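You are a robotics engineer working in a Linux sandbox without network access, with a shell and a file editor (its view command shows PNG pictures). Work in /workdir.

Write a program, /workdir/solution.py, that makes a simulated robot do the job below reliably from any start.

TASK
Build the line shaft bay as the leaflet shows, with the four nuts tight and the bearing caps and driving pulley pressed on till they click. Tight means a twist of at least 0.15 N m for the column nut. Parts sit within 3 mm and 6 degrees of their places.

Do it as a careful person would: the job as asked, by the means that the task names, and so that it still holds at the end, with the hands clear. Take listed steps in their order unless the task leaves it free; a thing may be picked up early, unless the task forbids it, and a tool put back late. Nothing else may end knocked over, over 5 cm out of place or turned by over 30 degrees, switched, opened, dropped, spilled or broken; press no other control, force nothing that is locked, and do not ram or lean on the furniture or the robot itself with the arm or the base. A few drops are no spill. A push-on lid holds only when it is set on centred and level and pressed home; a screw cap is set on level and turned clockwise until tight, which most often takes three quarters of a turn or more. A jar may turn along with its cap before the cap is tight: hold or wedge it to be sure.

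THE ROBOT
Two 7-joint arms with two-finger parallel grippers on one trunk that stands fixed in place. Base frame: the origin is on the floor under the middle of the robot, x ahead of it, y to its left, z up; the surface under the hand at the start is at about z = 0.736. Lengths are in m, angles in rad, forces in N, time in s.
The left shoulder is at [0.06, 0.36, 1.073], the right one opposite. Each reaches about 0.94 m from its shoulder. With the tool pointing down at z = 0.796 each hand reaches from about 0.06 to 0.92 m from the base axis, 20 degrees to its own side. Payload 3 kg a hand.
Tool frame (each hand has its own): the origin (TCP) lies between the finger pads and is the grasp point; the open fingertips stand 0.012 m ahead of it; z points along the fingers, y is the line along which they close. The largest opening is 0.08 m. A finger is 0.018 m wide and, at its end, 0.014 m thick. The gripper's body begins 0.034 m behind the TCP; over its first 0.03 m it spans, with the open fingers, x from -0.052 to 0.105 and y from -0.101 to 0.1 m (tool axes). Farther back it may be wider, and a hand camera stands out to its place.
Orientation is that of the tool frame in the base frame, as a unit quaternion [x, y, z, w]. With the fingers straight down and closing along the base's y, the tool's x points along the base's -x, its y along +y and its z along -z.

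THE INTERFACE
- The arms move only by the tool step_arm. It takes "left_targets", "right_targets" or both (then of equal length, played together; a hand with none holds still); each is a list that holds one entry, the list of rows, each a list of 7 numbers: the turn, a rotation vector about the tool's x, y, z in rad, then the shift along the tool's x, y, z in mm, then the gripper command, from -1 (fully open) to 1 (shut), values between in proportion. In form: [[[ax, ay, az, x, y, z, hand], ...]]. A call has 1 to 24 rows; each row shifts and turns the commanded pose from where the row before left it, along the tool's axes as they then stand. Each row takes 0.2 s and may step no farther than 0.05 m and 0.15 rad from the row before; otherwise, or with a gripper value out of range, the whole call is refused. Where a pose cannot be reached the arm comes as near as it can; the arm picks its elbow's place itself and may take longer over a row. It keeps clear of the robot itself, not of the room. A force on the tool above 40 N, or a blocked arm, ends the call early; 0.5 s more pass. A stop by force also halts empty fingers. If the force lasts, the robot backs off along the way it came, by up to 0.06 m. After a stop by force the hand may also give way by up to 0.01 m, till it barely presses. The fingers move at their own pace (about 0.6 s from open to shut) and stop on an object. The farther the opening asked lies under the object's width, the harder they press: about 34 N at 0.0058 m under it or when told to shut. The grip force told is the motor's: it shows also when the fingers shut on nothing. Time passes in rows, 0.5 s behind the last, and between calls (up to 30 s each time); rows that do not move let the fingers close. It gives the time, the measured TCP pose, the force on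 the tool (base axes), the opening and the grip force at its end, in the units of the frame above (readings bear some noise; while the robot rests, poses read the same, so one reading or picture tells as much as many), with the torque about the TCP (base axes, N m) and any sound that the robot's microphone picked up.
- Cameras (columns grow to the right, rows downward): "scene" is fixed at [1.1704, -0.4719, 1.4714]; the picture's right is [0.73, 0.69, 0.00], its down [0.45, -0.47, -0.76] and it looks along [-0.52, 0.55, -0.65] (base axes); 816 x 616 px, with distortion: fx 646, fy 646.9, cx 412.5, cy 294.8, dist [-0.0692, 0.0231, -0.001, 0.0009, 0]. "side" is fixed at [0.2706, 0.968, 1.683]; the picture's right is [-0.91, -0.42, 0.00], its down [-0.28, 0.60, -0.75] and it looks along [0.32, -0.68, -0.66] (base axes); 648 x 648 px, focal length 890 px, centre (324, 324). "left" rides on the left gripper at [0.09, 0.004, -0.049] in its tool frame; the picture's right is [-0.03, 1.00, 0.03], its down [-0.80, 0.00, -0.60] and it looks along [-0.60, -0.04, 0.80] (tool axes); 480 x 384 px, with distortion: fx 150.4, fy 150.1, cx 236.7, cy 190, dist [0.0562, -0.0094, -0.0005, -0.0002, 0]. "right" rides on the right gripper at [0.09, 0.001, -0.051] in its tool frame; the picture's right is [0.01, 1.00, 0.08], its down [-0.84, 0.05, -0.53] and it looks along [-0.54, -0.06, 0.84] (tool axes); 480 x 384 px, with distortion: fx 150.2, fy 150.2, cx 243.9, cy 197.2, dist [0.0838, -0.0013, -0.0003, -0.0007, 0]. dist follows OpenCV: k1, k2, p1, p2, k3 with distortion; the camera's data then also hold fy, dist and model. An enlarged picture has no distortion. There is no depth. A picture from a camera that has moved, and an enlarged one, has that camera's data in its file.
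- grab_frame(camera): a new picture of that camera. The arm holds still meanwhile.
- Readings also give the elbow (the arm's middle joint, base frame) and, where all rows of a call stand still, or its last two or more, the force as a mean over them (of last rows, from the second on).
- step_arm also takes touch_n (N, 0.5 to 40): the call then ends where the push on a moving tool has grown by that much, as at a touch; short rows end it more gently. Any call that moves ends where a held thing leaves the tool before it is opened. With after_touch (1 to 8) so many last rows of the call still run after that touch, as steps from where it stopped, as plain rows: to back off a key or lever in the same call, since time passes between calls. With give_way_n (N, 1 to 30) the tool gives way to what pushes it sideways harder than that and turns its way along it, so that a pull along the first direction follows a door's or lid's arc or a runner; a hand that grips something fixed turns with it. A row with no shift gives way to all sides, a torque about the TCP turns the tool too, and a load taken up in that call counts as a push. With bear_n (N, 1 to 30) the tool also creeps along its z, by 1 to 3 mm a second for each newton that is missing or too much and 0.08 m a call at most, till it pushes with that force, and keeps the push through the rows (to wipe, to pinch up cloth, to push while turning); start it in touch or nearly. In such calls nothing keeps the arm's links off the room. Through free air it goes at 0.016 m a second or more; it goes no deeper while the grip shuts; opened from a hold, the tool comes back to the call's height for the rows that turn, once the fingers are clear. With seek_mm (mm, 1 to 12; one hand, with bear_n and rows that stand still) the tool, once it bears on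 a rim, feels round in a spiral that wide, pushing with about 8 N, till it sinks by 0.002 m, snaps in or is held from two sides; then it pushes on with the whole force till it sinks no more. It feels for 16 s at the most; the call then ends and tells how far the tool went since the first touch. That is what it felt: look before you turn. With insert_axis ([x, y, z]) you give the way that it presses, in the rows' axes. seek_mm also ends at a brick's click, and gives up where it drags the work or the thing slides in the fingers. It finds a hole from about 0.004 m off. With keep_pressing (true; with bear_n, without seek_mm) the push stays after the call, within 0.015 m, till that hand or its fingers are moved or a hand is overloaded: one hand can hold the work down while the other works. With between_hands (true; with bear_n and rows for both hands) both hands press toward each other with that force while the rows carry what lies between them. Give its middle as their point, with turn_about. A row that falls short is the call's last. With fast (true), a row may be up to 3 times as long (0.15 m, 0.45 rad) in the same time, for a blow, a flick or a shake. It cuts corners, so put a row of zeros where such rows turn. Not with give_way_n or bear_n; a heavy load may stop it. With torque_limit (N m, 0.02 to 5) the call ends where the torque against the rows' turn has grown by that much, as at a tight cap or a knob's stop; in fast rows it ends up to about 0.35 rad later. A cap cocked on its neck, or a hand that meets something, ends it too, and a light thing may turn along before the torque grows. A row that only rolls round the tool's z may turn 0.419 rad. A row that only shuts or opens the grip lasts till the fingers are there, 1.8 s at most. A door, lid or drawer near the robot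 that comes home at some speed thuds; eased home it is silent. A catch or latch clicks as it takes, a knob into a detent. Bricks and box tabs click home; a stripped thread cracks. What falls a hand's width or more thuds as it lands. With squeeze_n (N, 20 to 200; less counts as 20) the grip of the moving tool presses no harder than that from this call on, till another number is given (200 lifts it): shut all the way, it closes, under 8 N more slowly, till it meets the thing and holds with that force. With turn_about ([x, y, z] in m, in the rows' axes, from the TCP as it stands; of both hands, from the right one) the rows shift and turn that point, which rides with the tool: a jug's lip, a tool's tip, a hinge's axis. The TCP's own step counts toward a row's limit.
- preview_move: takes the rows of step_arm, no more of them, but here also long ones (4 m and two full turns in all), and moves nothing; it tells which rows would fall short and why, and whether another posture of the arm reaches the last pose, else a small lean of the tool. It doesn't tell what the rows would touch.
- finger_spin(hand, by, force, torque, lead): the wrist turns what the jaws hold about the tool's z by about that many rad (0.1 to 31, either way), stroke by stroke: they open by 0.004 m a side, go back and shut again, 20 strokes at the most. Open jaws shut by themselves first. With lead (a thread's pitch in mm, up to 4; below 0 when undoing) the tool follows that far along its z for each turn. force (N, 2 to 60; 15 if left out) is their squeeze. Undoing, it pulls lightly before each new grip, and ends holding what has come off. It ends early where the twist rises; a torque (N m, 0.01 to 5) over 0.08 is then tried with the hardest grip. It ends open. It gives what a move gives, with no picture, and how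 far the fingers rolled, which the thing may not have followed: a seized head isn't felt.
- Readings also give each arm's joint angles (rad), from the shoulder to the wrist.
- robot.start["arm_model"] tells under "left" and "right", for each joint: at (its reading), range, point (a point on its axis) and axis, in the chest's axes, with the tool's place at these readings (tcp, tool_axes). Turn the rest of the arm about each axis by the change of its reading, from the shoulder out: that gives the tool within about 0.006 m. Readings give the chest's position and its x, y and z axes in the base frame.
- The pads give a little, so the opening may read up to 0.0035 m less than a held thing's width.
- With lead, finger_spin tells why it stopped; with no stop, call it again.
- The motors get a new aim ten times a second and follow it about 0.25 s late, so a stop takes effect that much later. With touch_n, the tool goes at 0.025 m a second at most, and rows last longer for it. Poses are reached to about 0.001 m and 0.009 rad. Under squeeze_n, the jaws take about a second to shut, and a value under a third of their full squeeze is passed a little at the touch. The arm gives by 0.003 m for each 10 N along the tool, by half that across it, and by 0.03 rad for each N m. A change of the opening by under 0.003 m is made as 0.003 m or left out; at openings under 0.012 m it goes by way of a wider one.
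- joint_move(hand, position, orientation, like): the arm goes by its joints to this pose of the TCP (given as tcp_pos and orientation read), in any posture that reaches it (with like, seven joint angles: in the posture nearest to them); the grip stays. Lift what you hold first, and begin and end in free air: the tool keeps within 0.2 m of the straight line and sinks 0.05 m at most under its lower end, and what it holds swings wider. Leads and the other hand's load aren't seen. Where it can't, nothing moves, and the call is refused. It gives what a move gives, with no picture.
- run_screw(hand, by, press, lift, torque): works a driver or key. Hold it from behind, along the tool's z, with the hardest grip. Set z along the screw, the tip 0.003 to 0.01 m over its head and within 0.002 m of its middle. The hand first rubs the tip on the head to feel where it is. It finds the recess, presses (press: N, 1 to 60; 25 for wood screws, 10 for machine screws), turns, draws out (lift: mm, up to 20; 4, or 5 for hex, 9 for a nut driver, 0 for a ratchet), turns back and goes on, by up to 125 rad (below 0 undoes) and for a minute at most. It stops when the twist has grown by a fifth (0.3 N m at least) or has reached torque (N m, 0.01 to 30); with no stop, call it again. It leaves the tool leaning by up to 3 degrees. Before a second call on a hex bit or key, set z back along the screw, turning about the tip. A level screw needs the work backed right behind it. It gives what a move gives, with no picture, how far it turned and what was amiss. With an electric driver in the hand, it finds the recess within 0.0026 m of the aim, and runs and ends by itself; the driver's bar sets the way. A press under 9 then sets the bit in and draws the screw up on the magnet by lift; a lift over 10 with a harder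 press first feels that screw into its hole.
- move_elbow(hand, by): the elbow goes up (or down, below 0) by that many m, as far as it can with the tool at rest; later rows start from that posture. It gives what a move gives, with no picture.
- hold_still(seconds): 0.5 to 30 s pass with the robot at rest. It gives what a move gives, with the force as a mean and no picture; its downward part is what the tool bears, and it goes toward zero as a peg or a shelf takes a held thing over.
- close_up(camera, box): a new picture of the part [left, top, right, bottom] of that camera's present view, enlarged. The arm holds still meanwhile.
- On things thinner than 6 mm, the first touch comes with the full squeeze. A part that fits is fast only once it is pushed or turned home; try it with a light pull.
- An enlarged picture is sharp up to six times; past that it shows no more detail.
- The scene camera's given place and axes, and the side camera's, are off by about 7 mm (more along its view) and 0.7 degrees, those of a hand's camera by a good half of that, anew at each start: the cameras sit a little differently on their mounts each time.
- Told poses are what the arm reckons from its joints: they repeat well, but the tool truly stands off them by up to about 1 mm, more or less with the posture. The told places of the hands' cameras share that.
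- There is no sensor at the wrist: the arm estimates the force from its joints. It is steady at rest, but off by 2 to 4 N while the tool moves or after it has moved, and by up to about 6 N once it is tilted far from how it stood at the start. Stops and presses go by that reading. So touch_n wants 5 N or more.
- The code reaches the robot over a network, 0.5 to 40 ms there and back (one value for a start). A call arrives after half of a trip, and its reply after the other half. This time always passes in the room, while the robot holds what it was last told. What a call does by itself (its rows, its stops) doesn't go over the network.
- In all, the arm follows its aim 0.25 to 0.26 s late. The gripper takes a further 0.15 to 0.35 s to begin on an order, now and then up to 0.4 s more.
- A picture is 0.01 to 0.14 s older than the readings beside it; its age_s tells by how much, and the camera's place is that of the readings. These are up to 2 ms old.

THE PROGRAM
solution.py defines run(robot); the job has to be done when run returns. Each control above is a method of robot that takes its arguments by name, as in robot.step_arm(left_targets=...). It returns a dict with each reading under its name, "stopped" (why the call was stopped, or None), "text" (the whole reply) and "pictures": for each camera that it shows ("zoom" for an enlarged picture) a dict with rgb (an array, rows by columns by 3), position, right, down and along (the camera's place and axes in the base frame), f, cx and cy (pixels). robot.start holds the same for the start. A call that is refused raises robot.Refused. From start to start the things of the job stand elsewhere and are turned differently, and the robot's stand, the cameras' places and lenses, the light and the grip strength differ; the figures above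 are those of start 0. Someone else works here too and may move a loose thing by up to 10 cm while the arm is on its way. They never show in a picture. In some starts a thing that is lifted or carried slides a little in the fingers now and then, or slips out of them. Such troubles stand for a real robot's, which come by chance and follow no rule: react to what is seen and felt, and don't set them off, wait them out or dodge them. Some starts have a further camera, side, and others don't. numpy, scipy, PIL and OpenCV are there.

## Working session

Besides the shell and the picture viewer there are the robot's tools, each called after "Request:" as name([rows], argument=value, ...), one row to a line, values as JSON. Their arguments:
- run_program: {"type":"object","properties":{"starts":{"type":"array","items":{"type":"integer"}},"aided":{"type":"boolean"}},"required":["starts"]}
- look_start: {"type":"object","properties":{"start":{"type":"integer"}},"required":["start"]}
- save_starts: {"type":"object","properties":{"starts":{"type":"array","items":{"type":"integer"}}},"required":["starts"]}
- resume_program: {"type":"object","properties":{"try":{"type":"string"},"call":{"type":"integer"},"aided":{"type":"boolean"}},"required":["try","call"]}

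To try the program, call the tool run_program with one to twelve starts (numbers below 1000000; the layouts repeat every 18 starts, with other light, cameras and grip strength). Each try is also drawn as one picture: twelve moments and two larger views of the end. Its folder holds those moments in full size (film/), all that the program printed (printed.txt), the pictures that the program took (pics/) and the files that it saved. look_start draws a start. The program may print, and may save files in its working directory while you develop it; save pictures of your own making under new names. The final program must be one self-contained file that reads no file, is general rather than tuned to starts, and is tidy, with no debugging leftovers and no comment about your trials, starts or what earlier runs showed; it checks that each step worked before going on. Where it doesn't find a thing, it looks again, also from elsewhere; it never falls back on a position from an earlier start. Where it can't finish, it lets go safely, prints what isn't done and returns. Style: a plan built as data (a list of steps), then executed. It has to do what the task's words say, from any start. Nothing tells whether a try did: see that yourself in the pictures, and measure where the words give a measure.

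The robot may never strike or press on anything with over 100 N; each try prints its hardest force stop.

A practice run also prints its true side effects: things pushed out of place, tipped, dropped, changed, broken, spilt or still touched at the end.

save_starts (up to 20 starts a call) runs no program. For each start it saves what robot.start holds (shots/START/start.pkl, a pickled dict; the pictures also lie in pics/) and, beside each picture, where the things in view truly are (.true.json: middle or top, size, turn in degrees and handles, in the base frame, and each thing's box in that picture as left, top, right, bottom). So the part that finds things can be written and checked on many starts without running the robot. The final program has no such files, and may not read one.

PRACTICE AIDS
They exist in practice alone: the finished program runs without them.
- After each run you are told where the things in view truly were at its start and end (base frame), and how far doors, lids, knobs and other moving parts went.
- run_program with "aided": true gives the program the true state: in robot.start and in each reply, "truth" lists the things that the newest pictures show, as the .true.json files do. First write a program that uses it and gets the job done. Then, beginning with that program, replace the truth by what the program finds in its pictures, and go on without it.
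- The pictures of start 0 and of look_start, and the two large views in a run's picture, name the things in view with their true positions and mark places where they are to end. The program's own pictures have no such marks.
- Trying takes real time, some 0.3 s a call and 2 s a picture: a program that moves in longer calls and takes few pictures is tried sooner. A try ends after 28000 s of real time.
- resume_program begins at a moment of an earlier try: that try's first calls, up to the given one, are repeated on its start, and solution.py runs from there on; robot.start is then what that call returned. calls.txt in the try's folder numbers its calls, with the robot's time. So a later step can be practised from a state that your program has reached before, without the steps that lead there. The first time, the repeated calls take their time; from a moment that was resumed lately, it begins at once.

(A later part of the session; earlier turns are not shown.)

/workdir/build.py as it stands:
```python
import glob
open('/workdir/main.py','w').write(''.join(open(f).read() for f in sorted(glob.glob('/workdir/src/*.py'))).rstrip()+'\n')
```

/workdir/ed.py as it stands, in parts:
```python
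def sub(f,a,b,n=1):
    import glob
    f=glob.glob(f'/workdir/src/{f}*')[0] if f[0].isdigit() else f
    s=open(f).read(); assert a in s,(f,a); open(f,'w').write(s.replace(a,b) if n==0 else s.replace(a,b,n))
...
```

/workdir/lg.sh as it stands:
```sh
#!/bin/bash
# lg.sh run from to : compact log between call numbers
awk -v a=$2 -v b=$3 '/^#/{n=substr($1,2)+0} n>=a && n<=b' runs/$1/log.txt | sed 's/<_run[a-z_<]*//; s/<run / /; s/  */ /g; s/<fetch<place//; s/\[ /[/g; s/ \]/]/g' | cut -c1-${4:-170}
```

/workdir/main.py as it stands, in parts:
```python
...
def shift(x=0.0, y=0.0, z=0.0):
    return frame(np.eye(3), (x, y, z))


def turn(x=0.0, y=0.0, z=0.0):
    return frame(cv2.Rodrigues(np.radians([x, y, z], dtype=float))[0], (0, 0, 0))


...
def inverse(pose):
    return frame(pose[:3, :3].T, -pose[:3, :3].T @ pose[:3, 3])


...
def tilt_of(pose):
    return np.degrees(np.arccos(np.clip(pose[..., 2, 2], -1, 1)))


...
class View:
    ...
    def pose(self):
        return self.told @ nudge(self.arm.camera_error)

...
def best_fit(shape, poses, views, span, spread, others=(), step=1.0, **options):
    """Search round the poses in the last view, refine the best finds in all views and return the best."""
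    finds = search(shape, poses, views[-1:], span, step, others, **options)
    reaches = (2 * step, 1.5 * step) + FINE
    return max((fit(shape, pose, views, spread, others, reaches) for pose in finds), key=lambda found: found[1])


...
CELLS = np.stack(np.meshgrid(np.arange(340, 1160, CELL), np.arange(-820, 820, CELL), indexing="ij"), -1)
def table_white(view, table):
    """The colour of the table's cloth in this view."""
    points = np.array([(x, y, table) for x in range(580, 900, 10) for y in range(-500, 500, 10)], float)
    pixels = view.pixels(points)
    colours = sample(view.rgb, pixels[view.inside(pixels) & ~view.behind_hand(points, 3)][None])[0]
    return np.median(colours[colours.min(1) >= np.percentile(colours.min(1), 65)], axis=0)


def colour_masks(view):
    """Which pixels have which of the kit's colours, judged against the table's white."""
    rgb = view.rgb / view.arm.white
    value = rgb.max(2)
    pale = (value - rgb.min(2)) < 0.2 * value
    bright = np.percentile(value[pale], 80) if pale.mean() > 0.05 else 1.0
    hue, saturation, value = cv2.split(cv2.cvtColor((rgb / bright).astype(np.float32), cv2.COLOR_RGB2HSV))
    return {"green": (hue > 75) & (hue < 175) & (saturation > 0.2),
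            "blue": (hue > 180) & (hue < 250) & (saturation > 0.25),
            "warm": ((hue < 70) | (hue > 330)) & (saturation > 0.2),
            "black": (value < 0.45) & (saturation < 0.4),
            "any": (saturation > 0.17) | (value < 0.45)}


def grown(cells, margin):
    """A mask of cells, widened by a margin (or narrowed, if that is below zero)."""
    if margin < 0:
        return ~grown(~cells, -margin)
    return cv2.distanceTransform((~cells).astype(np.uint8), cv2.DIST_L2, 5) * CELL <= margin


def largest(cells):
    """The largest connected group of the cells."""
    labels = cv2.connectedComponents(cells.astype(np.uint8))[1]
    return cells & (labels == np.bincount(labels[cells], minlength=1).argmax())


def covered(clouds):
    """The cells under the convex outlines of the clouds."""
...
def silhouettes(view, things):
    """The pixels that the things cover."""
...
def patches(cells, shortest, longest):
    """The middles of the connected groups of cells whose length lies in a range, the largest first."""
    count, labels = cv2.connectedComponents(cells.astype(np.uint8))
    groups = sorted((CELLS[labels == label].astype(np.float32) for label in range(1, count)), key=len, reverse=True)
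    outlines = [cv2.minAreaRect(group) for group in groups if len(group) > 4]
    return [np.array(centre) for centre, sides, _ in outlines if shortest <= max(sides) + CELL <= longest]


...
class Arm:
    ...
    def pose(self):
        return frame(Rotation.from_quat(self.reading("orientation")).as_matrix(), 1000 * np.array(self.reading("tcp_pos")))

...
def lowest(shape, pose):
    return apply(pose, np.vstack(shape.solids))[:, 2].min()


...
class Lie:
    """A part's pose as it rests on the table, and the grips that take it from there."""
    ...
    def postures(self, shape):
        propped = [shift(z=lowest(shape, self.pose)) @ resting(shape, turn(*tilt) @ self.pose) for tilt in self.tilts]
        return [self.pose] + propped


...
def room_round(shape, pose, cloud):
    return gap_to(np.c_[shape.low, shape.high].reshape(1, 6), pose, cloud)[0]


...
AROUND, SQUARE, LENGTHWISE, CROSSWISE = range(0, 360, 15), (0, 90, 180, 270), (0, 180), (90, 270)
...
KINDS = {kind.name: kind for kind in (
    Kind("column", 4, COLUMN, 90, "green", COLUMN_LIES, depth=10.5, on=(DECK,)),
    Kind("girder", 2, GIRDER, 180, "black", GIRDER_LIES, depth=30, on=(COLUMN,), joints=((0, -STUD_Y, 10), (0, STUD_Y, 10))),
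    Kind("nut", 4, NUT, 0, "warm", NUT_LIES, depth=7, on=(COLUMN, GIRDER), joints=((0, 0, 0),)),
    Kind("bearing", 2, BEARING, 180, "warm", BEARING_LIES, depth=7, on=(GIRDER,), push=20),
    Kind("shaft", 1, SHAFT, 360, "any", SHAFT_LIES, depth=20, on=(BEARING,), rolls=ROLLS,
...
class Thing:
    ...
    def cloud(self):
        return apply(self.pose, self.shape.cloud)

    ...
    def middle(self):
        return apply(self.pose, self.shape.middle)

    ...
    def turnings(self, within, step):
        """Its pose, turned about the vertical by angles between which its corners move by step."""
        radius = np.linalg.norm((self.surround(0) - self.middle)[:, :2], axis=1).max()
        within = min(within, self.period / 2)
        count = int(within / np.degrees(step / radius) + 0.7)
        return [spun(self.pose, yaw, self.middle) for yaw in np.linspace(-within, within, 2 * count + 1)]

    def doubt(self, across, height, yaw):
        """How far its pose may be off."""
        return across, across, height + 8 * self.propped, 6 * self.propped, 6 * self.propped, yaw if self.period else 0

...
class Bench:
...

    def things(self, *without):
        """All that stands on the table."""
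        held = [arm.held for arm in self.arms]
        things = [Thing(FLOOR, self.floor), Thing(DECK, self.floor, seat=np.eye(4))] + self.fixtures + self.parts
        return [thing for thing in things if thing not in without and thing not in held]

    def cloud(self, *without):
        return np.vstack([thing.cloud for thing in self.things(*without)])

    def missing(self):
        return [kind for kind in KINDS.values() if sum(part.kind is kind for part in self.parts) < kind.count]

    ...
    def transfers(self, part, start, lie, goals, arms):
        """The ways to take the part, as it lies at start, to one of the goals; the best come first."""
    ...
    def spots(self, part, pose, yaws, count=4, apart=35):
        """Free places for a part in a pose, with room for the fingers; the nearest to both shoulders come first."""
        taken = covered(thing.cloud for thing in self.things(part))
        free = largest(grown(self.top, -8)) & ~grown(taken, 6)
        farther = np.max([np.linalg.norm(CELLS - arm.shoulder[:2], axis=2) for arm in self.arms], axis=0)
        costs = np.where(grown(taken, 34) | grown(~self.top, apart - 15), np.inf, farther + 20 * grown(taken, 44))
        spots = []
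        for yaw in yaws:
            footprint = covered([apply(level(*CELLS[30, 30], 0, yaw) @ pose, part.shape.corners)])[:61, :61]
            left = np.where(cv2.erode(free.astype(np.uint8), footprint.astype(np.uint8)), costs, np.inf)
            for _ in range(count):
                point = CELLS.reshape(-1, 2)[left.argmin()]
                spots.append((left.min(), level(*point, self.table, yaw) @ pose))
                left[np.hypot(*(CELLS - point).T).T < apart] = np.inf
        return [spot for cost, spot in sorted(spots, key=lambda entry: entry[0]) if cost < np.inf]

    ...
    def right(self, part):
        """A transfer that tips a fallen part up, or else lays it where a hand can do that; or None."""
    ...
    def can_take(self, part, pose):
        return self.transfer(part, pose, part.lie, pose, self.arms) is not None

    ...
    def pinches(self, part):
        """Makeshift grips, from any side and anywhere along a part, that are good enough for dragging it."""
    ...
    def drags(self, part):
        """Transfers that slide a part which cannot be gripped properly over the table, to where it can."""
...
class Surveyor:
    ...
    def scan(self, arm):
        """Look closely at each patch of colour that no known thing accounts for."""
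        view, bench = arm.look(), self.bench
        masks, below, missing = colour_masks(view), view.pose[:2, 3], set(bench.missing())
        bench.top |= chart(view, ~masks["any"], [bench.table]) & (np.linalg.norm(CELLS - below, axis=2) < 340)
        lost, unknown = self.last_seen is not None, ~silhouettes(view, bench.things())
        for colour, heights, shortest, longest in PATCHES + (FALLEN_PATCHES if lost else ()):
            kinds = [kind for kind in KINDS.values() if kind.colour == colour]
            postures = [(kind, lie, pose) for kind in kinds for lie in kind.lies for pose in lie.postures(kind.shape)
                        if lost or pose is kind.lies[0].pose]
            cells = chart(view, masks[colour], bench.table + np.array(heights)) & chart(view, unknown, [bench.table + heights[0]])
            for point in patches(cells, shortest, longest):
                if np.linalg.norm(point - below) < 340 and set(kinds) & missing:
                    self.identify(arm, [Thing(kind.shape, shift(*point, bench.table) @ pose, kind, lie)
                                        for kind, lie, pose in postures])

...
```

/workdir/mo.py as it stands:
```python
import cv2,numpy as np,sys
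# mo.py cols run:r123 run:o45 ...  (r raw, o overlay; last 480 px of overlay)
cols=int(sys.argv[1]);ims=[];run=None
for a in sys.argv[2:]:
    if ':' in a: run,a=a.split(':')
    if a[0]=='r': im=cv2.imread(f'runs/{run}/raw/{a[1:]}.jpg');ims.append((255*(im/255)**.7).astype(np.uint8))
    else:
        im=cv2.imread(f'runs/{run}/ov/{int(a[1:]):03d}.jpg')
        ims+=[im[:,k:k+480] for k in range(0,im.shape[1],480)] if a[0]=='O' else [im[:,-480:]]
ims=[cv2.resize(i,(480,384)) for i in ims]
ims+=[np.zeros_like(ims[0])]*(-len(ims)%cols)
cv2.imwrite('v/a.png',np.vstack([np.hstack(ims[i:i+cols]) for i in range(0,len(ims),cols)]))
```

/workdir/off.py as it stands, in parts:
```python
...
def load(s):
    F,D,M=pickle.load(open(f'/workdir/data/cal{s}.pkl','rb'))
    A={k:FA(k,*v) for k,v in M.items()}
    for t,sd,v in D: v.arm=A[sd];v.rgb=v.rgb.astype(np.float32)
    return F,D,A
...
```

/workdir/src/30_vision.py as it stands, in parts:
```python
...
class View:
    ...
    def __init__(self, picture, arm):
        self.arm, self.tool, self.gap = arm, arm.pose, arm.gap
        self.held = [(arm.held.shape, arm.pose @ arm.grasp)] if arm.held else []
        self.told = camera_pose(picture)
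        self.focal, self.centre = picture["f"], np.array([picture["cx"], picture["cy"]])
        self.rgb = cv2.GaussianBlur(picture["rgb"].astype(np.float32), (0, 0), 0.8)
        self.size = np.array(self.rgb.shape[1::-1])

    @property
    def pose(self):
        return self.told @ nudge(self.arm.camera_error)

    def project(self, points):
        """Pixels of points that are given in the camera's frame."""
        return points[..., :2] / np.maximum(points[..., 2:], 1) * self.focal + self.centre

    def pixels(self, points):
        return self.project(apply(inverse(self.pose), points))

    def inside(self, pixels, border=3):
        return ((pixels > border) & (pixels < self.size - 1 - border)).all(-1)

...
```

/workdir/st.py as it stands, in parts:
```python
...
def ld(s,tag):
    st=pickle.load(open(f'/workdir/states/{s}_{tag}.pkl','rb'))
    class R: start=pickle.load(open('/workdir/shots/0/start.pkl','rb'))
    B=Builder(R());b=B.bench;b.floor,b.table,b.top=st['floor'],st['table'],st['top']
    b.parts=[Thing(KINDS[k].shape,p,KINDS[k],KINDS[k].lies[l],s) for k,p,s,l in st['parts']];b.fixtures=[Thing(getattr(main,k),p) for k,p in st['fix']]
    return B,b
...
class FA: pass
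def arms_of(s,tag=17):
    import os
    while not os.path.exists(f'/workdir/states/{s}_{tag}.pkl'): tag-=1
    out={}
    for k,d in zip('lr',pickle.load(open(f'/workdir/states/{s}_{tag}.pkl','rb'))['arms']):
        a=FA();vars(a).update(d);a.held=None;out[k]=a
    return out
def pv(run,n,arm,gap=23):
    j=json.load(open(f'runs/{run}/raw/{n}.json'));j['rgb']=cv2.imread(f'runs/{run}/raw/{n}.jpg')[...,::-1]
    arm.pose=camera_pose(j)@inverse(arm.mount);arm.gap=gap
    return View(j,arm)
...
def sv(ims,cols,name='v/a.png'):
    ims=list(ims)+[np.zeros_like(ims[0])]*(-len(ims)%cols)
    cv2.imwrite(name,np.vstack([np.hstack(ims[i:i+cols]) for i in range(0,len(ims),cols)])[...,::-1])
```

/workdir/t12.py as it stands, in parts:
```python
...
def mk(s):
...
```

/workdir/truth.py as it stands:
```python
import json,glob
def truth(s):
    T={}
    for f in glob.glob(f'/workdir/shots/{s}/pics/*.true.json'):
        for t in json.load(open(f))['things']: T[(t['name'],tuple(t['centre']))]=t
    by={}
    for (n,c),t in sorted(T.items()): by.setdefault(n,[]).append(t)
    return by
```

```bash
cd /workdir && cat ed.py && cat > e_.py <<'E'
from ed import *
sub('35','''(hue > 75) & (hue < 175) & (saturation > 0.2),''','''(hue > 80) & (hue < 180) & (saturation > 0.1),''')
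sub('35','''(hue < 250) & (saturation > 0.25),''','''(hue < 250) & (saturation > 0.22),''')
sub('50','''    def things(self, *without):''','''    @property
    def surface(self):
        """The cells that are well inside the table's edge."""
        return largest(grown(self.top | covered([self.cloud()]), -8))

    def things(self, *without):''')
sub('50','free = largest(grown(self.top, -8)) & ~grown(taken, 6)','free = self.surface & ~grown(taken, 6)')
sub('60','''        lost, unknown = self.last_seen is not None, ~silhouettes(view, bench.things())
''','''        table, unknown = covered([CELLS[bench.surface]]), ~silhouettes(view, bench.things())
        lost = self.last_seen is not None
''')
sub('60','for point in patches(cells, shortest, longest):','for point in patches(cells & table, shortest, longest):')
E
python3 e_.py && python3 build.py && cat > t27.py <<'E'
from st import *
from t12 import mk
run='035_start42';B=mk(42);b=B.bench;true=b.parts;b.parts=[];b.fixtures=b.fixtures[-1:];b.top[:]=False;A={}
for k,a in zip('lr',B.arms):
    f=FA();f.mount=a.mount;f.camera_error=np.zeros(6);f.held=None;A[k]=f
for k,n in (('l',15),('r',30)): A[k].white=table_white(pv(run,n,A[k],80),745)
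ims=[]
for n in (73,88,100,107,115,124):
    j=json.load(open(f'runs/{run}/raw/{n}.json'));k='lr'[j['position'][1]<0]
    v=pv(run,n,A[k],80);A[k].look=lambda:v;out=[]
    def idf(arm,g):
        p=min(true,key=lambda p:np.linalg.norm(p.middle[:2]-g[0].middle[:2]));d=np.linalg.norm(p.middle[:2]-g[0].middle[:2]);ok=p.kind in [q.kind for q in g] and d<30
        out.append(f'{g[0].kind.name[:3]}>{p.kind.name[:3]}{d:.0f}')
        if ok and p not in b.parts: b.parts.append(p)
    B.identify=idf;B.scan(A[k]);print(n,k,*out,[k.name for k in b.missing()])
    m=colour_masks(v);ims.append(np.uint8(np.dstack([m['warm'],m['green'],m['blue']])*255));ims.append(cv2.resize(np.uint8(np.dstack([b.top,b.surface,covered([CELLS[b.surface]])])*255),(480,384)))
sv(ims[:8:2]+ims[1:8:2],4)
E
python3 t27.py; ./lg.sh 035_start52 992 1014 190
```

```text
def sub(f,a,b,n=1):
    import glob
    f=glob.glob(f'/workdir/src/{f}*')[0] if f[0].isdigit() else f
    s=open(f).read(); assert a in s,(f,a); open(f,'w').write(s.replace(a,b) if n==0 else s.replace(a,b,n))
def between(f,a,b,new):
    import glob
    f=glob.glob(f'/workdir/src/{f}*')[0] if f[0].isdigit() else f
    s=open(f).read();i=s.index(a);j=s.index(b,i+1) if b else len(s);open(f,'w').write(s[:i]+new+s[j:])
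73 l col>col6 gir>gir5 nut>bea6 nut>bea5 nut>nut7 nut>nut4 nut>nut2 nut>cap5 nut>nut3 nut>cap4 ['column', 'girder', 'shaft', 'pulley']
88 r col>col7 pul>pul16 sha>sha14 ['column', 'girder']
100 l gir>gir13 ['column']
107 r ['column']
115 l col>col7 ['column']
124 r col>col9 []
#992 t1368 step r lower<turn_round<press_on p[647.2 -319.4 784.6] F[-1.9 -0.5 -1.2] M0.09 g50.6/33 
#993 t1369 step r lower<turn_round<press_on {'touch_n': 6} p[648.2 -320.1 778.6] F[-1.6 0.5 3.] M0.09 g50.6/32 
#994 t1370 step r turn_round<press_on p[647.7 -320.2 777.4] F[-0.4 0.4 -0.1] M0.04 g54.5/0 
#995 t1374 step r turn_round<press_on p[647.7 -319.1 779.7] F[0.2 -0.1 0.2] M0.02 g79.6/0 
#996 t1376 step r grasp<turn_round<press_on p[647.8 -319.2 779.7] F[0.3 -0.5 0.4] M0.03 g50.6/33 
#997 t1377 step r grasp<turn_round<press_on p[647.7 -320. 804.1] F[0. -0.5 -1.8] M-0.12 g50.6/33 
#998 t1378 hold r sight_held<grasp<turn_round p[647.7 -319.6 804.] F[-0.1 -0.5 -1.7] M-0.13 g50.6/33 
 fit309 @999 sight_held<grasp<turn_round PULLEY met 0.86 len 204 x [-0.34 -0.33 -0.05 0.03 0.2 -0.02]
#1000 t1379 step r go<travel<sight_end p[647.5 -320.3 992.1] F[-0.5 0.2 -2.7] M-0.22 g50.6/33 J[-1.1 0.6 1.3 2. -0.7 1.1 -2.6]
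#1001 t1381 step r go<travel<sight_end p[705.7 -274.4 991.2] F[-0.4 0.5 -1.] M-0.08 g9.2/0 J[-0.7 0.6 1. 1.7 -0.6 1.1 -1.7] | heard: thud | stopped in row 8 (right hand): the held thing left
!! driving pulley: the pulley slipped out of the fingers
#1002 t1382 step r go<rest<travel p[705.6 -274.8 1058.] F[-0.4 0.5 -0.5] M-0.02 g0.0/22 J[-0.7 0.6 1.1 1.6 -0.5 1.3 -1.7]
#1003 t1386 step r go<rest<travel p[620. -559.7 1059.6] F[-1. 1.4 -2.6] M-0.07 g0.0/22 J[-1. 0.2 0.7 1.9 -0.1 1.1 -0.2]
#1004 t1389 step r go<travel<stands p[738.5 -279.8 1059.6] F[-0.5 -0.2 -1.1] M-0.07 g0.0/22 J[-0.2 0.9 0.7 0.9 -0.4 1.9 0.3]
#1005 t1389 step r go<travel<stands p[740.4 -279.4 1048.6] F[-1.3 0. 0.] M0.01 g0.0/22 J[-0.2 0.9 0.7 0.9 -0.4 1.8 0.3]
#1006 t1391 step r stands<find_parts<recover p[740.4 -279.2 1048.6] F[-1.3 -0.1 -0.1] M0.00 g79.9/0 
#1007 t1392 hold r look<scan<find_parts p[740.4 -279.2 1048.6] F[-1.3 0. -0.1] M0.00 g79.9/0 
 fit310 @1009 identify<identify<scan PULLEY met 0.75 len 174 x [0.04 -0.4 -0.24 0. 0. 0.13]
 fit311 @1009 identify<identify<scan PULLEY met 0.75 len 174 x [0.04 -0.4 -0.24 0. 0. 0.13]
 fit312 @1009 identify<identify<scan PULLEY met 0.74 len 174 x [0.04 -0.38 -0.26 0. 0. 0.07]
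 fit313 @1009 identify<identify<scan PULLEY met 0.80 len 214 x [-0.73 0.05 -6.46 -6.75 3.45 -0.17]
 fit314 @1009 identify<identify<scan PULLEY met 0.79 len 214 x [-0.75 0. -6.47 -6.4 4.38 -0.48]
 fit315 @1009 identify<identify<scan PULLEY met 0.71 len 218 x [-0.45 0.06 -7.7 3.51 0.97 0.64]
 fit316 @1009 identify<identify<scan PULLEY met 0.60 len 222 x [-0.38 0.07 -6.36 -2.5 -0.17 0.83]
 fit317 @1009 identify<identify<scan PULLEY met 0.61 len 220 x [-0.48 0.99 -5.86 -2.45 2.5 -0.19]
 fit318 @1009 identify<identify<scan PULLEY met 0.62 len 222 x [-0.64 0.07 -6.68 -2.68 -1.31 0.99]
 fit319 @1009 identify<identify<scan PULLEY met 0.49 len 224 x [0.15 -0.62 -8.28 -8.82 -4.8 -1.97]
 fit320 @1009 identify<identify<scan PULLEY met 0.51 len 222 x [-0.27 -0.54 -8.49 -9.59 1.97 0.01]
 ID [682. -253.] pul0:0.27 pul1:0.30 pul2:0.75 pul2:0.80 pul2:0.62 pul2:0.51 pul2:0.42 ADDED
 fit321 @1010 identify<identify<scan PULLEY met 0.71 len 117 x [-0.42 0.71 -0.14 0. 0. -0.05]
 fit322 @1010 identify<identify<scan PULLEY met 0.71 len 117 x [-0.42 0.71 -0.14 0. 0. -0.05]
 fit323 @1010 identify<identify<scan PULLEY met 0.73 len 115 x [-0.58 0.61 -0.16 0. 0. 0.19]
 fit324 @1010 identify<identify<scan PULLEY met 0.61 len 177 x [0.34 0.68 -2.83 -0.45 -2.55 1.85]
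 fit325 @1010 identify<identify<scan PULLEY met 0.64 len 176 x [0.58 0.57 -3.81 -0.62 -3.99 0.77]
 fit326 @1010 identify<identify<scan PULLEY met 0.71 len 164 x [0.24 0.69 -5.03 4.15 -3.66 1.02]
 fit327 @1010 identify<identify<scan PULLEY met 0.55 len 192 x [-0.49 0.17 -5.03 -2.96 3.94 0.67]
 fit328 @1010 identify<identify<scan PULLEY met 0.58 len 192 x [-0.71 0.15 -5.37 -3.95 3.73 -1.09]
 fit329 @1010 identify<identify<scan PULLEY met 0.56 len 160 x [-0.69 0.29 -7.73 2.99 3.74 -1.88]
 fit330 @1010 identify<identify<scan PULLEY met 0.46 len 170 x [-1.09 1.01 -8.24 -2.69 0.91 2.19]
 ID [686. -230.] pul0:0.30 pul1:0.31 pul2:0.73 pul2:0.71 pul2:0.58 pul2:0.46 pul2:0.37 
!! driving pulley: no hand can bring a pulley to its place
!! driving pulley: no hand can bring a pulley to its place
!! driving pulley: no hand can bring a pulley to its place
!! driving pulley: no hand can bring a pulley to its place
!! driving pulley: no hand can bring a pulley to its place
!! driving pulley: no hand can bring a pulley to its place
!! FAILED 17
#1011 t1426 step r go<rest<withdraw p[740.6 -279.7 1058.6] F[0. 0.9 -1.8] M-0.12 g79.9/0 J[-0.2 0.9 0.7 0.9 -0.4 1.9 0.3]
#1012 t1428 step r go<rest<withdraw p[620.4 -559.6 1059.5] F[-0.3 1.1 -2.2] M-0.20 g79.9/0 J[-1.1 0.2 0.8 1.9 -0.2 1.1 -0.2]
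END
```

View /workdir/v/a.png

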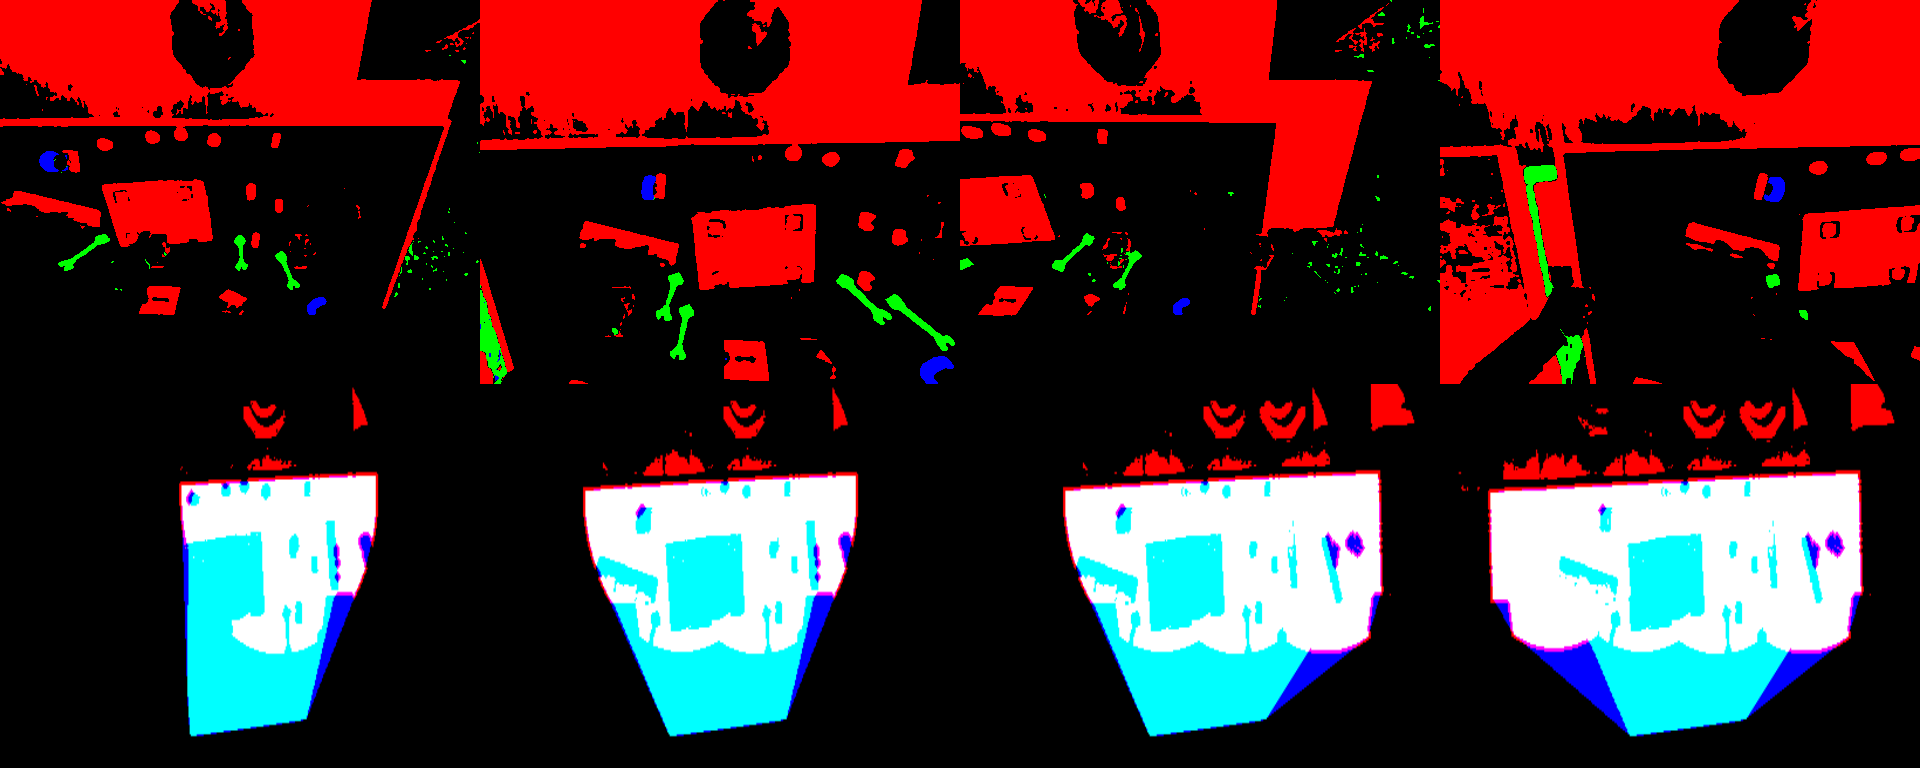

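```bash
cd /workdir; ls runs/035_start52 | head -20; python3 mo.py 4 035_start52:r1008 r1009 o310 o313; grep -h -A3 "slipped" runs/03[245]_*/log.txt | grep -c slipped; for f in runs/03[245]_*/log.txt; do grep -B1 "slipped" $f | grep "^#" | cut -c1-90 | sed "s|^|${f:5:11} |"; done
```

```text
calls.txt
film
film.png
log.txt
ov
pics
printed.txt
raw
solution.py
24
032_start10 #345 t379 step l go<travel<lower  p[563.9 136.  794.3] F[ 0.3  0.7 -0.1] M-0.12 g0.0/29 J[
032_start17 #470 t548 step r go<travel<line_up  p[ 525.7 -244.7  924.1] F[-0.5 -1.  -0.1] M-0.12 g0.0/
032_start17 #626 t794 step r go<travel<line_up  p[ 586.3 -147.4  906. ] F[ 0.1 -0.8  1. ] M0.07 g0.0/1
032_start18 #135 t162 step r grasp<take<take  p[692.3 -99.4 774.9] F[ 0.3  2.2 -0.2] M0.06 g0.0/33 sto
032_start18 #284 t338 step r go<travel<line_up  p[ 943.9 -145.4  939.5] F[1.2 0.5 0.9] M0.01 g0.0/34 J
032_start34 #787 t1064 step r go<travel<line_up  p[ 636.5 -167.4  984. ] F[0.1 0.9 0.3] M0.00 g0.0/19 
034_start37 #695 t1023 step r go<travel<line_up  p[ 612.6 -237.9  896.7] F[ 0.  -0.1 -1.1] M0.01 g0.0/
034_start37 #1023 t1456 step r go<travel<sight_end  p[ 556.1 -298.1  947.1] F[ 0.3 -0.3  0.3] M-0.07 g
034_start38 #296 t338 step l go<travel<line_up  p[601.5 427.9 867.8] F[ 0.  -1.9  0.1] M0.01 g0.0/26 J
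034_start38 #598 t865 step l go<travel<line_up  p[614.2   9.1 954.6] F[ 0.1 -1.1 -0.5] M0.00 g0.0/27 J
034_start48 #357 t403 step l go<travel<line_up  p[699.1 475.3 899.9] F[ 1.8  0.3 -0.1] M0.05 g0.0/27 J
035_start44 #220 t256 step r grasp<take<fetch  p[885.3 -39.7 891.5] F[-0.7  2.7  0.9] M-0.44 g0.0/26 s
035_start44 #808 t1243 step l go<travel<line_up  p[595.2 393.7 931.4] F[ 0.5 -0.7 -1.8] M0.09 g0.0/24 
035_start45 #372 t438 step r grasp<take<fetch  p[603.8 -91.2 772.9] F[ 0.2 -0.3  0.7] M-0.24 g13.6/0 s
035_start46 #429 t495 step r go<travel<line_up  p[580.9 -58.8 957.9] F[1.5 1.  1.4] M0.10 g0.0/30 J[ 0
035_start46 #886 t1328 step r go<travel<line_up  p[646.6 117.4 918.7] F[0.8 1.5 0.2] M0.12 g0.0/31 J[ 
035_start52 #220 t254 step l grasp<take<fetch  p[856.9 185.8 877.5] F[ 1.4  0.1 -0.9] M-0.20 g5.2/34 s
035_start52 #1001 t1381 step r go<travel<sight_end  p[ 705.7 -274.4  991.2] F[-0.4  0.5 -1. ] M-0.08 g
035_start58 #321 t361 step l go<travel<lower  p[606.5 328.2 875.5] F[ 0.3  0.7 -1.2] M-0.04 g0.0/23 J[
035_start58 #832 t1395 step l go<travel<lower  p[779.2 268.9 868.4] F[-2.8  1.9 -0.4] M-0.06 g0.0/23 J
035_start66 #174 t201 step r go<travel<lower  p[595.9   3.7 789.6] F[0.3 0.6 1.6] M-0.09 g0.0/23 J[ 0.
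035_start66 #396 t468 step l go<travel<line_up  p[579.4 613.  971.5] F[0.5 1.3 0. ] M-0.03 g0.0/21 J[-
035_start66 #635 t917 step l go<travel<line_up  p[634.9 -54.  970.2] F[-0.1  3.3  0.5] M-0.01 g0.0/22 
035_start66 #1060 t1672 step l grasp<take<fetch  p[733.2 399.7 787.8] F[-1.   1.3 -1.1] M0.00 g25.2/0 
```

View /workdir/v/a.png

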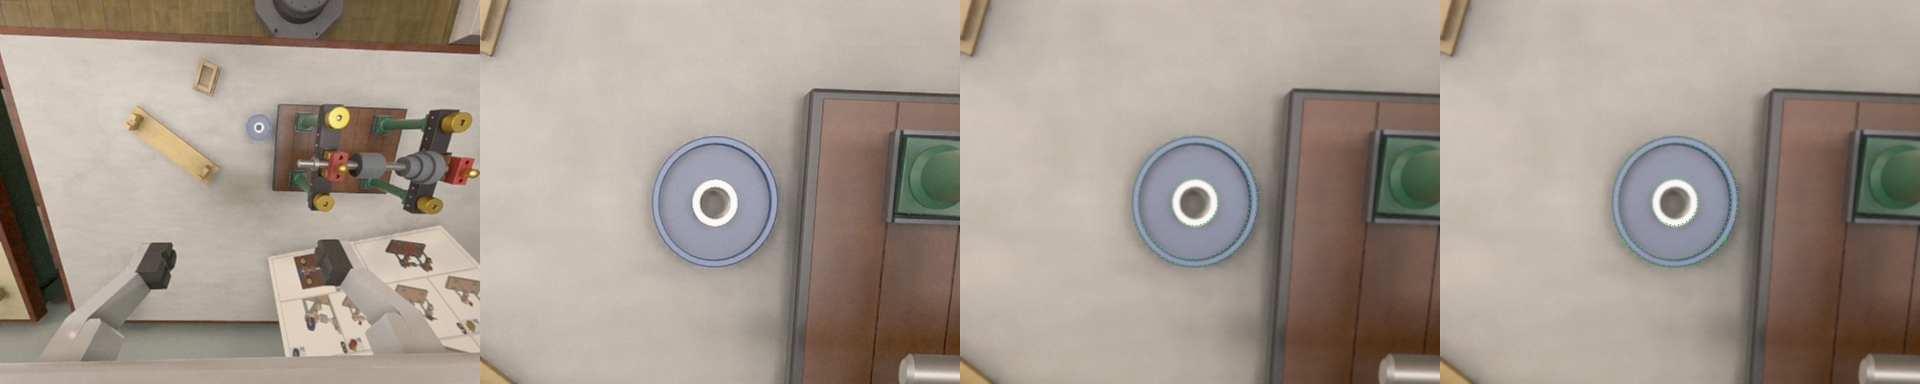

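```bash
cd /workdir && cat src/40_arm.py; cat t24.py
```

```text
# ---------------------------------------------------------------- the arms

OPEN, SHUT = 80.0, 0.0
UPPER_ARM, FOREARM, WRIST_OFFSET, HAND_LENGTH = 326.6, 392.8, 88.0, 207.0


class Arm:
    """One arm with its gripper and its camera."""

    def __init__(self, rig, side):
        self.rig, self.side = rig, side
        self.sign = 1 if side == "left" else -1
        start = rig.robot.start
        self.shoulder = 1000 * (np.array(start["chest position"]) + start["arm_model"][side]["point"][0])
        self.posture = self.reading("joint angles")
        self.lens = start["pictures"][side]
        self.mount = inverse(self.pose) @ camera_pose(self.lens)
        self.camera_error = np.zeros(6)
        self.white = np.ones(3, np.float32)
        self.opening = OPEN
        self.settled, self.busy = True, False
        self.held, self.width, self.span = None, 0.0, 0.0
        self.grasp = None       # the held part's pose in the tool frame
        self.errand = ()        # where it was taken and where it is to go

    # readings

    def reading(self, name):
        return self.rig.readings[f"{self.side}_{name}"]

    @property
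    def pose(self):
        return frame(Rotation.from_quat(self.reading("orientation")).as_matrix(), 1000 * np.array(self.reading("tcp_pos")))

    @property
    def gap(self):
        return 1000 * self.reading("finger_gap")

    @property
    def force(self):
        return np.array(self.reading("contact_force"))

    @property
    def twist(self):
        return self.reading("moment")[2]

    @property
    def grips_part(self):
        return abs(self.gap - self.width + 1) < 3

    @property
    def contorted(self):
        """Whether the upper arm has rolled far, which takes the shoulder towards its stop."""
        return abs(self.reading("joint angles")[2]) > 1

    # reach, for one pose or a stack of them

    def to_wrist(self, pose):
        """The line from the shoulder to the wrist."""
        along = pose[..., :3, 2]
        flange = pose[..., :3, 3] - HAND_LENGTH * along - self.shoulder
        across = flange - along * (flange * along).sum(-1, keepdims=True)
        return flange - WRIST_OFFSET * across / np.linalg.norm(across, axis=-1, keepdims=True)

    def slack(self, pose):
        """How much farther the arm could stretch."""
        return UPPER_ARM + FOREARM - np.linalg.norm(self.to_wrist(pose), axis=-1)

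    def outward(self, point):
        return bearing_of(point - self.shoulder)

    def roll(self, pose):
        """The last joint's angle, about; it runs from -209 to 119 degrees."""
        return wrap(self.sign * (hand_yaw(pose) - bearing_of(self.to_wrist(pose))) + 45) - 45

    def bends(self, pose):
        """How far the tool is bent down from the line of the forearm, and how far aside."""
        x, y, z = np.moveaxis(self.to_wrist(pose), -1, 0)
        u, v, w = np.moveaxis(pose[..., :3, 2], -1, 0)
        flat, length = np.hypot(x, y), np.sqrt(x * x + y * y + z * z)
        elbow = np.arccos(np.clip((length ** 2 + FOREARM ** 2 - UPPER_ARM ** 2) / (2 * length * FOREARM), -1, 1))
        forearm = np.arctan2(-z, flat) + elbow + np.radians(12)
        down, aside = -w * np.cos(forearm) - (u * x + v * y) / flat * np.sin(forearm), (v * x - u * y) / flat
        return np.degrees(np.arcsin(np.clip([down, abs(aside)], -1, 1)))

    def reaches(self, pose, slack=6):
        (down, aside), roll = self.bends(pose), self.roll(pose)
        return ((self.slack(pose) >= slack) & (down > -12) & (aside - 200 < roll) & (roll < 108 - aside)
                & (self.sign * pose[..., 1, 3] > -260))

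    def drawn_in(self, pose, slack=4):
        """The pose, brought towards the shoulder as far as is needed to reach it."""
        for _ in range(6):
            lack = slack - self.slack(pose)
            if lack < 0.05:
                break
            pose = turn(z=self.outward(pose[:3, 3])) @ shift(-lack) @ turn(z=-self.outward(pose[:3, 3])) @ pose
        return pose

    # moves

    def rows(self, poses, step):
        """Rows that lead from where the tool is through the poses; None gives a row that stands still."""
        rows, here, grip = [], self.pose, 1 - self.opening / 40
        for pose in poses:
            if pose is None:
                rows.append([0, 0, 0, 0, 0, 0, grip])
                continue
            only_rolls = np.allclose(here[:, 2:], pose[:, 2:], atol=1e-7)
            count = int(np.ceil(max(distance(here, pose) / step, angle_between(here, pose) / (23 if only_rolls else 8), 0.01)))
            stops = [blend(here, pose, k / count) for k in range(count + 1)]
            for a, b in zip(stops, stops[1:]):
                rows.append([*np.radians(turn_between(a, b)), *apply(inverse(a), b[:3, 3]), grip])
            here = pose
        return [[round(float(value), 6) for value in row] for row in rows]

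    def move(self, *poses, step=40.0, opening=None, **options):
        """Set the fingers, if asked, and go straight through the poses; returns why the arm stopped early, or None."""
        if opening is not None:
            self.opening, poses = float(np.clip(opening, SHUT, OPEN)), (None, *poses)
        rows = self.rows(poses, step)
        self.settled = False
        for first in range(0, len(rows), 24):
            stopped = self.rig.call("step_arm", **{f"{self.side}_targets": [rows[first:first + 24]]}, **options)["stopped"]
            if self.held and not self.grips_part:
                raise Trouble(f"the {self.held.kind.name} slipped out of the fingers")
            if stopped:
                break
        return stopped

    def glide(self, *poses, **options):
        """A move in which nothing is to be touched."""
        stopped = self.move(*poses, **options)
        if stopped:
            raise Trouble(f"the {self.side} arm was stopped: {stopped}")

    def bear_down(self, force, **options):
        """Press straight down with a force, however the hand leans."""
        self.move(None, None, None, bear_n=force, insert_axis=[float(value) for value in -self.pose[2, :3]], **options)

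    def sweep(self, start, goal, via=()):
        """Poses from start to goal, by way of some points, that turn the wrist the way round that its range allows."""
        yaw = hand_yaw(start)
        swing = (self.sign * (self.roll(goal) - self.roll(start))
                 + wrap(bearing_of(self.to_wrist(goal)) - bearing_of(self.to_wrist(start))))
        first, last = turn(z=-yaw) @ start, turn(z=-yaw - swing) @ goal
        corners = np.vstack([start[:3, 3], *via, goal[:3, 3]])
        run = np.r_[0, np.linalg.norm(np.diff(corners, axis=0), axis=1).cumsum()]
        count = int(max(run[-1] / 36, (abs(swing) + angle_between(first, last)) / 7.5)) + 2
        return [self.drawn_in(frame((turn(z=yaw + swing * share) @ blend(first, last, share))[:3, :3],
                                    [np.interp(share * run[-1], run, values) for values in corners.T]))
                for share in np.linspace(0, 1, count)]

    def expect(self, pose, within):
        if distance(self.pose, pose) > within or angle_between(self.pose, pose) > within:
            raise Trouble(f"the {self.side} arm fell short of its aim")

    def arrive(self, pose):
        """Go to a pose nearby and take out most of what the joints' friction leaves over."""
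        self.glide(pose, step=15)
        for _ in range(2):
            if np.linalg.norm((self.pose - pose)[:3, 3] * (1, 1, 0.5)) > 0.8:
                self.glide(blend(self.pose, pose, 0.7))
        self.expect(pose, 3.5)

    def straighten(self):
        """Bring the arm back to its usual posture, if there is a way."""
        with contextlib.suppress(Trouble):
            self.rig.call("joint_move", hand=self.side, position=list(self.reading("tcp_pos")),
                          orientation=list(self.reading("orientation")), like=list(self.posture))

    def settle(self):
        if not self.settled:
            self.rig.call("hold_still", seconds=0.5)
            self.settled = True

    # pictures

    def camera_at(self, pose):
        return pose @ self.mount @ nudge(self.camera_error)

    def raw_pixels(self, points, pose):
        lens = self.lens
        local = apply(inverse(self.camera_at(pose)), points)
        local[:, 2] = np.maximum(local[:, 2], 0.4 * np.linalg.norm(local[:, :2], axis=1))
        matrix = np.array([[lens["f"], 0, lens["cx"]], [0, lens.get("fy", lens["f"]), lens["cy"]], [0, 0, 1]], float)
        bend = np.array(lens.get("dist", np.zeros(5)), float)
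        return cv2.projectPoints(local[:, None], np.zeros(3), np.zeros(3), matrix, bend)[0][:, 0]

    def look(self, points=None):
        """An enlarged picture that just holds the points, or the whole view."""
        self.settle()
        size = np.array(self.lens["rgb"].shape[1::-1])
        low, high = np.zeros(2), size
        if points is not None:
            pixels = np.clip(self.raw_pixels(points, self.pose), 0, size)
            half = size / 2 * np.clip((1.1 * np.ptp(pixels, axis=0) / size).max(), 1 / 6, 1)
            centre = np.clip((pixels.min(0) + pixels.max(0)) / 2, half, size - half)
            low, high = centre - half, centre + half
        reply = self.rig.call("close_up", camera=self.side, box=[int(round(value)) for value in (*low, *high)])
        return View(reply["pictures"]["zoom"], self)


class Rig:
    """The robot, its latest readings and the sounds heard so far."""

    def __init__(self, robot):
        self.robot, self.readings, self.sounds = robot, dict(robot.start), []
        self.arms = [Arm(self, "left"), Arm(self, "right")]

    def call(self, control, **arguments):
        try:
            reply = getattr(self.robot, control)(**arguments)
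        except self.robot.Refused as refusal:
            raise Trouble(f"{control} was refused: {refusal}") from refusal
        self.readings.update(reply)
        if reply.get("heard"):
            self.sounds.append(str(reply["heard"]))
        return reply

    def close_in(self, step):
        """Shift the left hand by a short step and, at the same time, the right one against it."""
        targets = {}
        for arm in self.arms:
            arm.settled = False
            targets[f"{arm.side}_targets"] = [arm.rows([shift(*arm.sign * step) @ arm.pose], 40)]
        self.call("step_arm", **targets)

    def pinch(self, axis):
        """The force with which the hands press towards each other along an axis."""
        return sum(-arm.sign * arm.force for arm in self.arms) @ axis / 2

    @property
    def clicked(self):
        return any("snap" in sound or "click" in sound for sound in self.sounds)


from st import *
B,b=ld(37,17);A=arms_of(37);run='034_start37'
K=KINDS['pulley']
for n,pt in ((1030,(584,-307)),(1057,(583,-307)),(1085,(555,-328)),(1040,(589,-328)),(1046,(554,-332))):
    t0=time.time()
    j=json.load(open(f'runs/{run}/raw/{n}.json'))
    view=pv(run,n,A['r'],80)
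    gs=[Thing(K.shape,shift(*pt,b.table)@pose,K,lie) for lie in K.lies for pose in lie.postures(K.shape)]
    for part in gs:
        part.pose,part.met=best_fit(part.shape,part.turnings(180,3.3),[view],24,part.doubt(3,.5,5),[],1.65)
    print(n,[f'{g.met:.2f}/{tilt_of(g.pose@inverse(g.lie.pose)):.0f}' for g in gs],round(time.time()-t0))
    p=max(gs,key=lambda g:g.met);print(p.pose[:3,3],p.pose[:3,0],lowest(p.shape,p.pose)-b.table)
    v=pv(run,1063,A['r'],74)
    pose,met=best_fit(p.shape,p.turnings(12,1.5),[v],9,p.doubt(2,1,3));print('   sight',met,pose[:3,3],pose[:3,0],lowest(p.shape,pose)-b.table)
p.pose=pose
b.parts=[q for q in b.parts if q.kind is not K]+[p]
t0=time.time()
w,d=b.choose(K,shift(25)@PLAN[17][3],b.arms[1:]);print(w.cost,d,tilt_of(w.start@w.grip.pose@DOWN),tilt_of(w.goal@w.grip.pose@DOWN),time.time()-t0)
```

```bash
cd /workdir && cat > t31.py <<'E'
from st import *
B,b=ld(52,17);A=arms_of(52);run='035_start52'
K=KINDS['pulley'];view=pv(run,1009,A['r'],80)
gs=[Thing(K.shape,shift(682,-253,b.table)@pose,K,lie) for lie in K.lies for pose in lie.postures(K.shape)][2:4]
for p in gs:
    p.pose,p.met=best_fit(p.shape,p.turnings(180,3.3),[view],24,p.doubt(3,.5,5),[],1.65)
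    b.parts=[q for q in b.parts if q.kind is not K]+[p];t0=time.time()
    print(p.met,tilt_of(p.pose@inverse(p.lie.pose)),p.pose[:3,3],lowest(p.shape,p.pose)-b.table,'room',room_round(p.shape,p.pose,b.cloud(p)))
    print('can_take',b.can_take(p,p.pose),'right',b.right(p) is not None,'pinches',len(list(b.pinches(p))),len(list(b.transfers(p,p.pose,Lie(p.pose,list(b.pinches(p))),p.pose,b.arms))),'drag',next(b.drags(p),None) is not None,time.time()-t0)
    off=~grown(b.top,8)
    for L in (40,70,100,140):
        print(L,''.join('o' if (off&covered([p.cloud+s])).any() else 'x' if min(room_round(p.shape,shift(*k*s)@p.pose,b.cloud(p)) for k in np.linspace(.15,1,8))<=0 else 'Y' if b.can_take(p,shift(*s)@p.pose) else '.' for s in (turn(z=y)[:3,0]*L for y in AROUND)))
E
python3 t31.py; grep -n "def gripper_boxes" -A14 main.py; cat t23.py
```

```text
0.7269819872884181 0.0 [ 667.3 -253.7  757.1] -0.2276566140274099 room 8.980820824874872
246:def gripper_boxes(gap):
247-    """The hand as boxes (x0, x1, y0, y1, z0, z1) in the tool frame: pads, fingers, body, camera, wrist."""
248-    half = gap / 2
249-    return np.array([(-9, 9, half, half + 14, -6, 12), (-9, 9, -half - 14, -half, -6, 12),
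250-                     (-11, 11, half + 5, half + 27, -34, -8), (-11, 11, -half - 27, -half - 5, -34, -8),
251-                     (-33, 33, -101, 101, -105, -34), (-52, -33, -20, 20, -90, -45),
252-                     (33, 110, -20, 20, -85, -35), (-60, 60, -60, 60, -280, -105)], float)
253-
254-
255-def pad_shape(gap):
256-    """The edges of the finger pads that the hand's own camera sees sharply."""
257-    lines = np.array([((8.7, 2, 10.3), (8.7, 6.5, 10.3)), ((-8.7, 1.5, -5), (-8.7, 6.5, -5)),
258-                      ((8.7, 9.43, -4.5), (8.7, 9.43, 9.5)), ((7.7, 8.04, -5.3), (-7.7, 8.04, -5.3))])
259-    return Shape([], [((line + (0, gap / 2, 0)) * (1, side, 1), ALONG) for line in lines for side in SIDES], step=1)
260-# ---------------------------------------------------------------- pictures and edge fitting
from t22 import *
L=open('v/hard.txt').read().splitlines()[seed::2]
for l in L:
    s,k,mode,sd=l.split()[:4];c=case(int(s),int(k),mode,int(sd))
    if not c: continue
    t=time.time();r=solve(*c);print(l if r[-1]=='X' else '',r,round(time.time()-t),end='\n' if r[-1]=='X' else ';',flush=True)Traceback (most recent call last):
  File "/workdir/t31.py", line 9, in <module>
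    print('can_take',b.can_take(p,p.pose),'right',b.right(p) is not None,'pinches',len(list(b.pinches(p))),len(list(b.transfers(p,p.pose,Lie(p.pose,list(b.pinches(p))),p.pose,b.arms))),'drag',next(b.drags(p),None) is not None,time.time()-t0)
                                                  ~~~~~~~^^^
  File "/workdir/main.py", line 1142, in right
    tips, moves = (self.transfers(part, part.pose, lie, self.all_spots(part, pose), self.arms)
    ^^^^^^^^^^^
  File "/workdir/main.py", line 1142, in <genexpr>
    tips, moves = (self.transfers(part, part.pose, lie, self.all_spots(part, pose), self.arms)
                                                        ~~~~~~~~~~~~~~^^^^^^^^^^^^
  File "/workdir/main.py", line 1133, in all_spots
    return self.spots(part, pose, range(0, 360, 30), 40, 60)
           ~~~~~~~~~~^^^^^^^^^^^^^^^^^^^^^^^^^^^^^^^^^^^^^^^
  File "/workdir/main.py", line 1121, in spots
    footprint = covered([apply(level(*CELLS[30, 30], 0, yaw) @ pose, part.shape.corners)])[:61, :61]
                               ~~~~~~~~~~~~~~~~~~~~~~~~~~~~~~^~~~~~
ValueError: matmul: Input operand 1 does not have enough dimensions (has 0, gufunc core with signature (n?,k),(k,m?)->(n?,m?) requires 1)
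```

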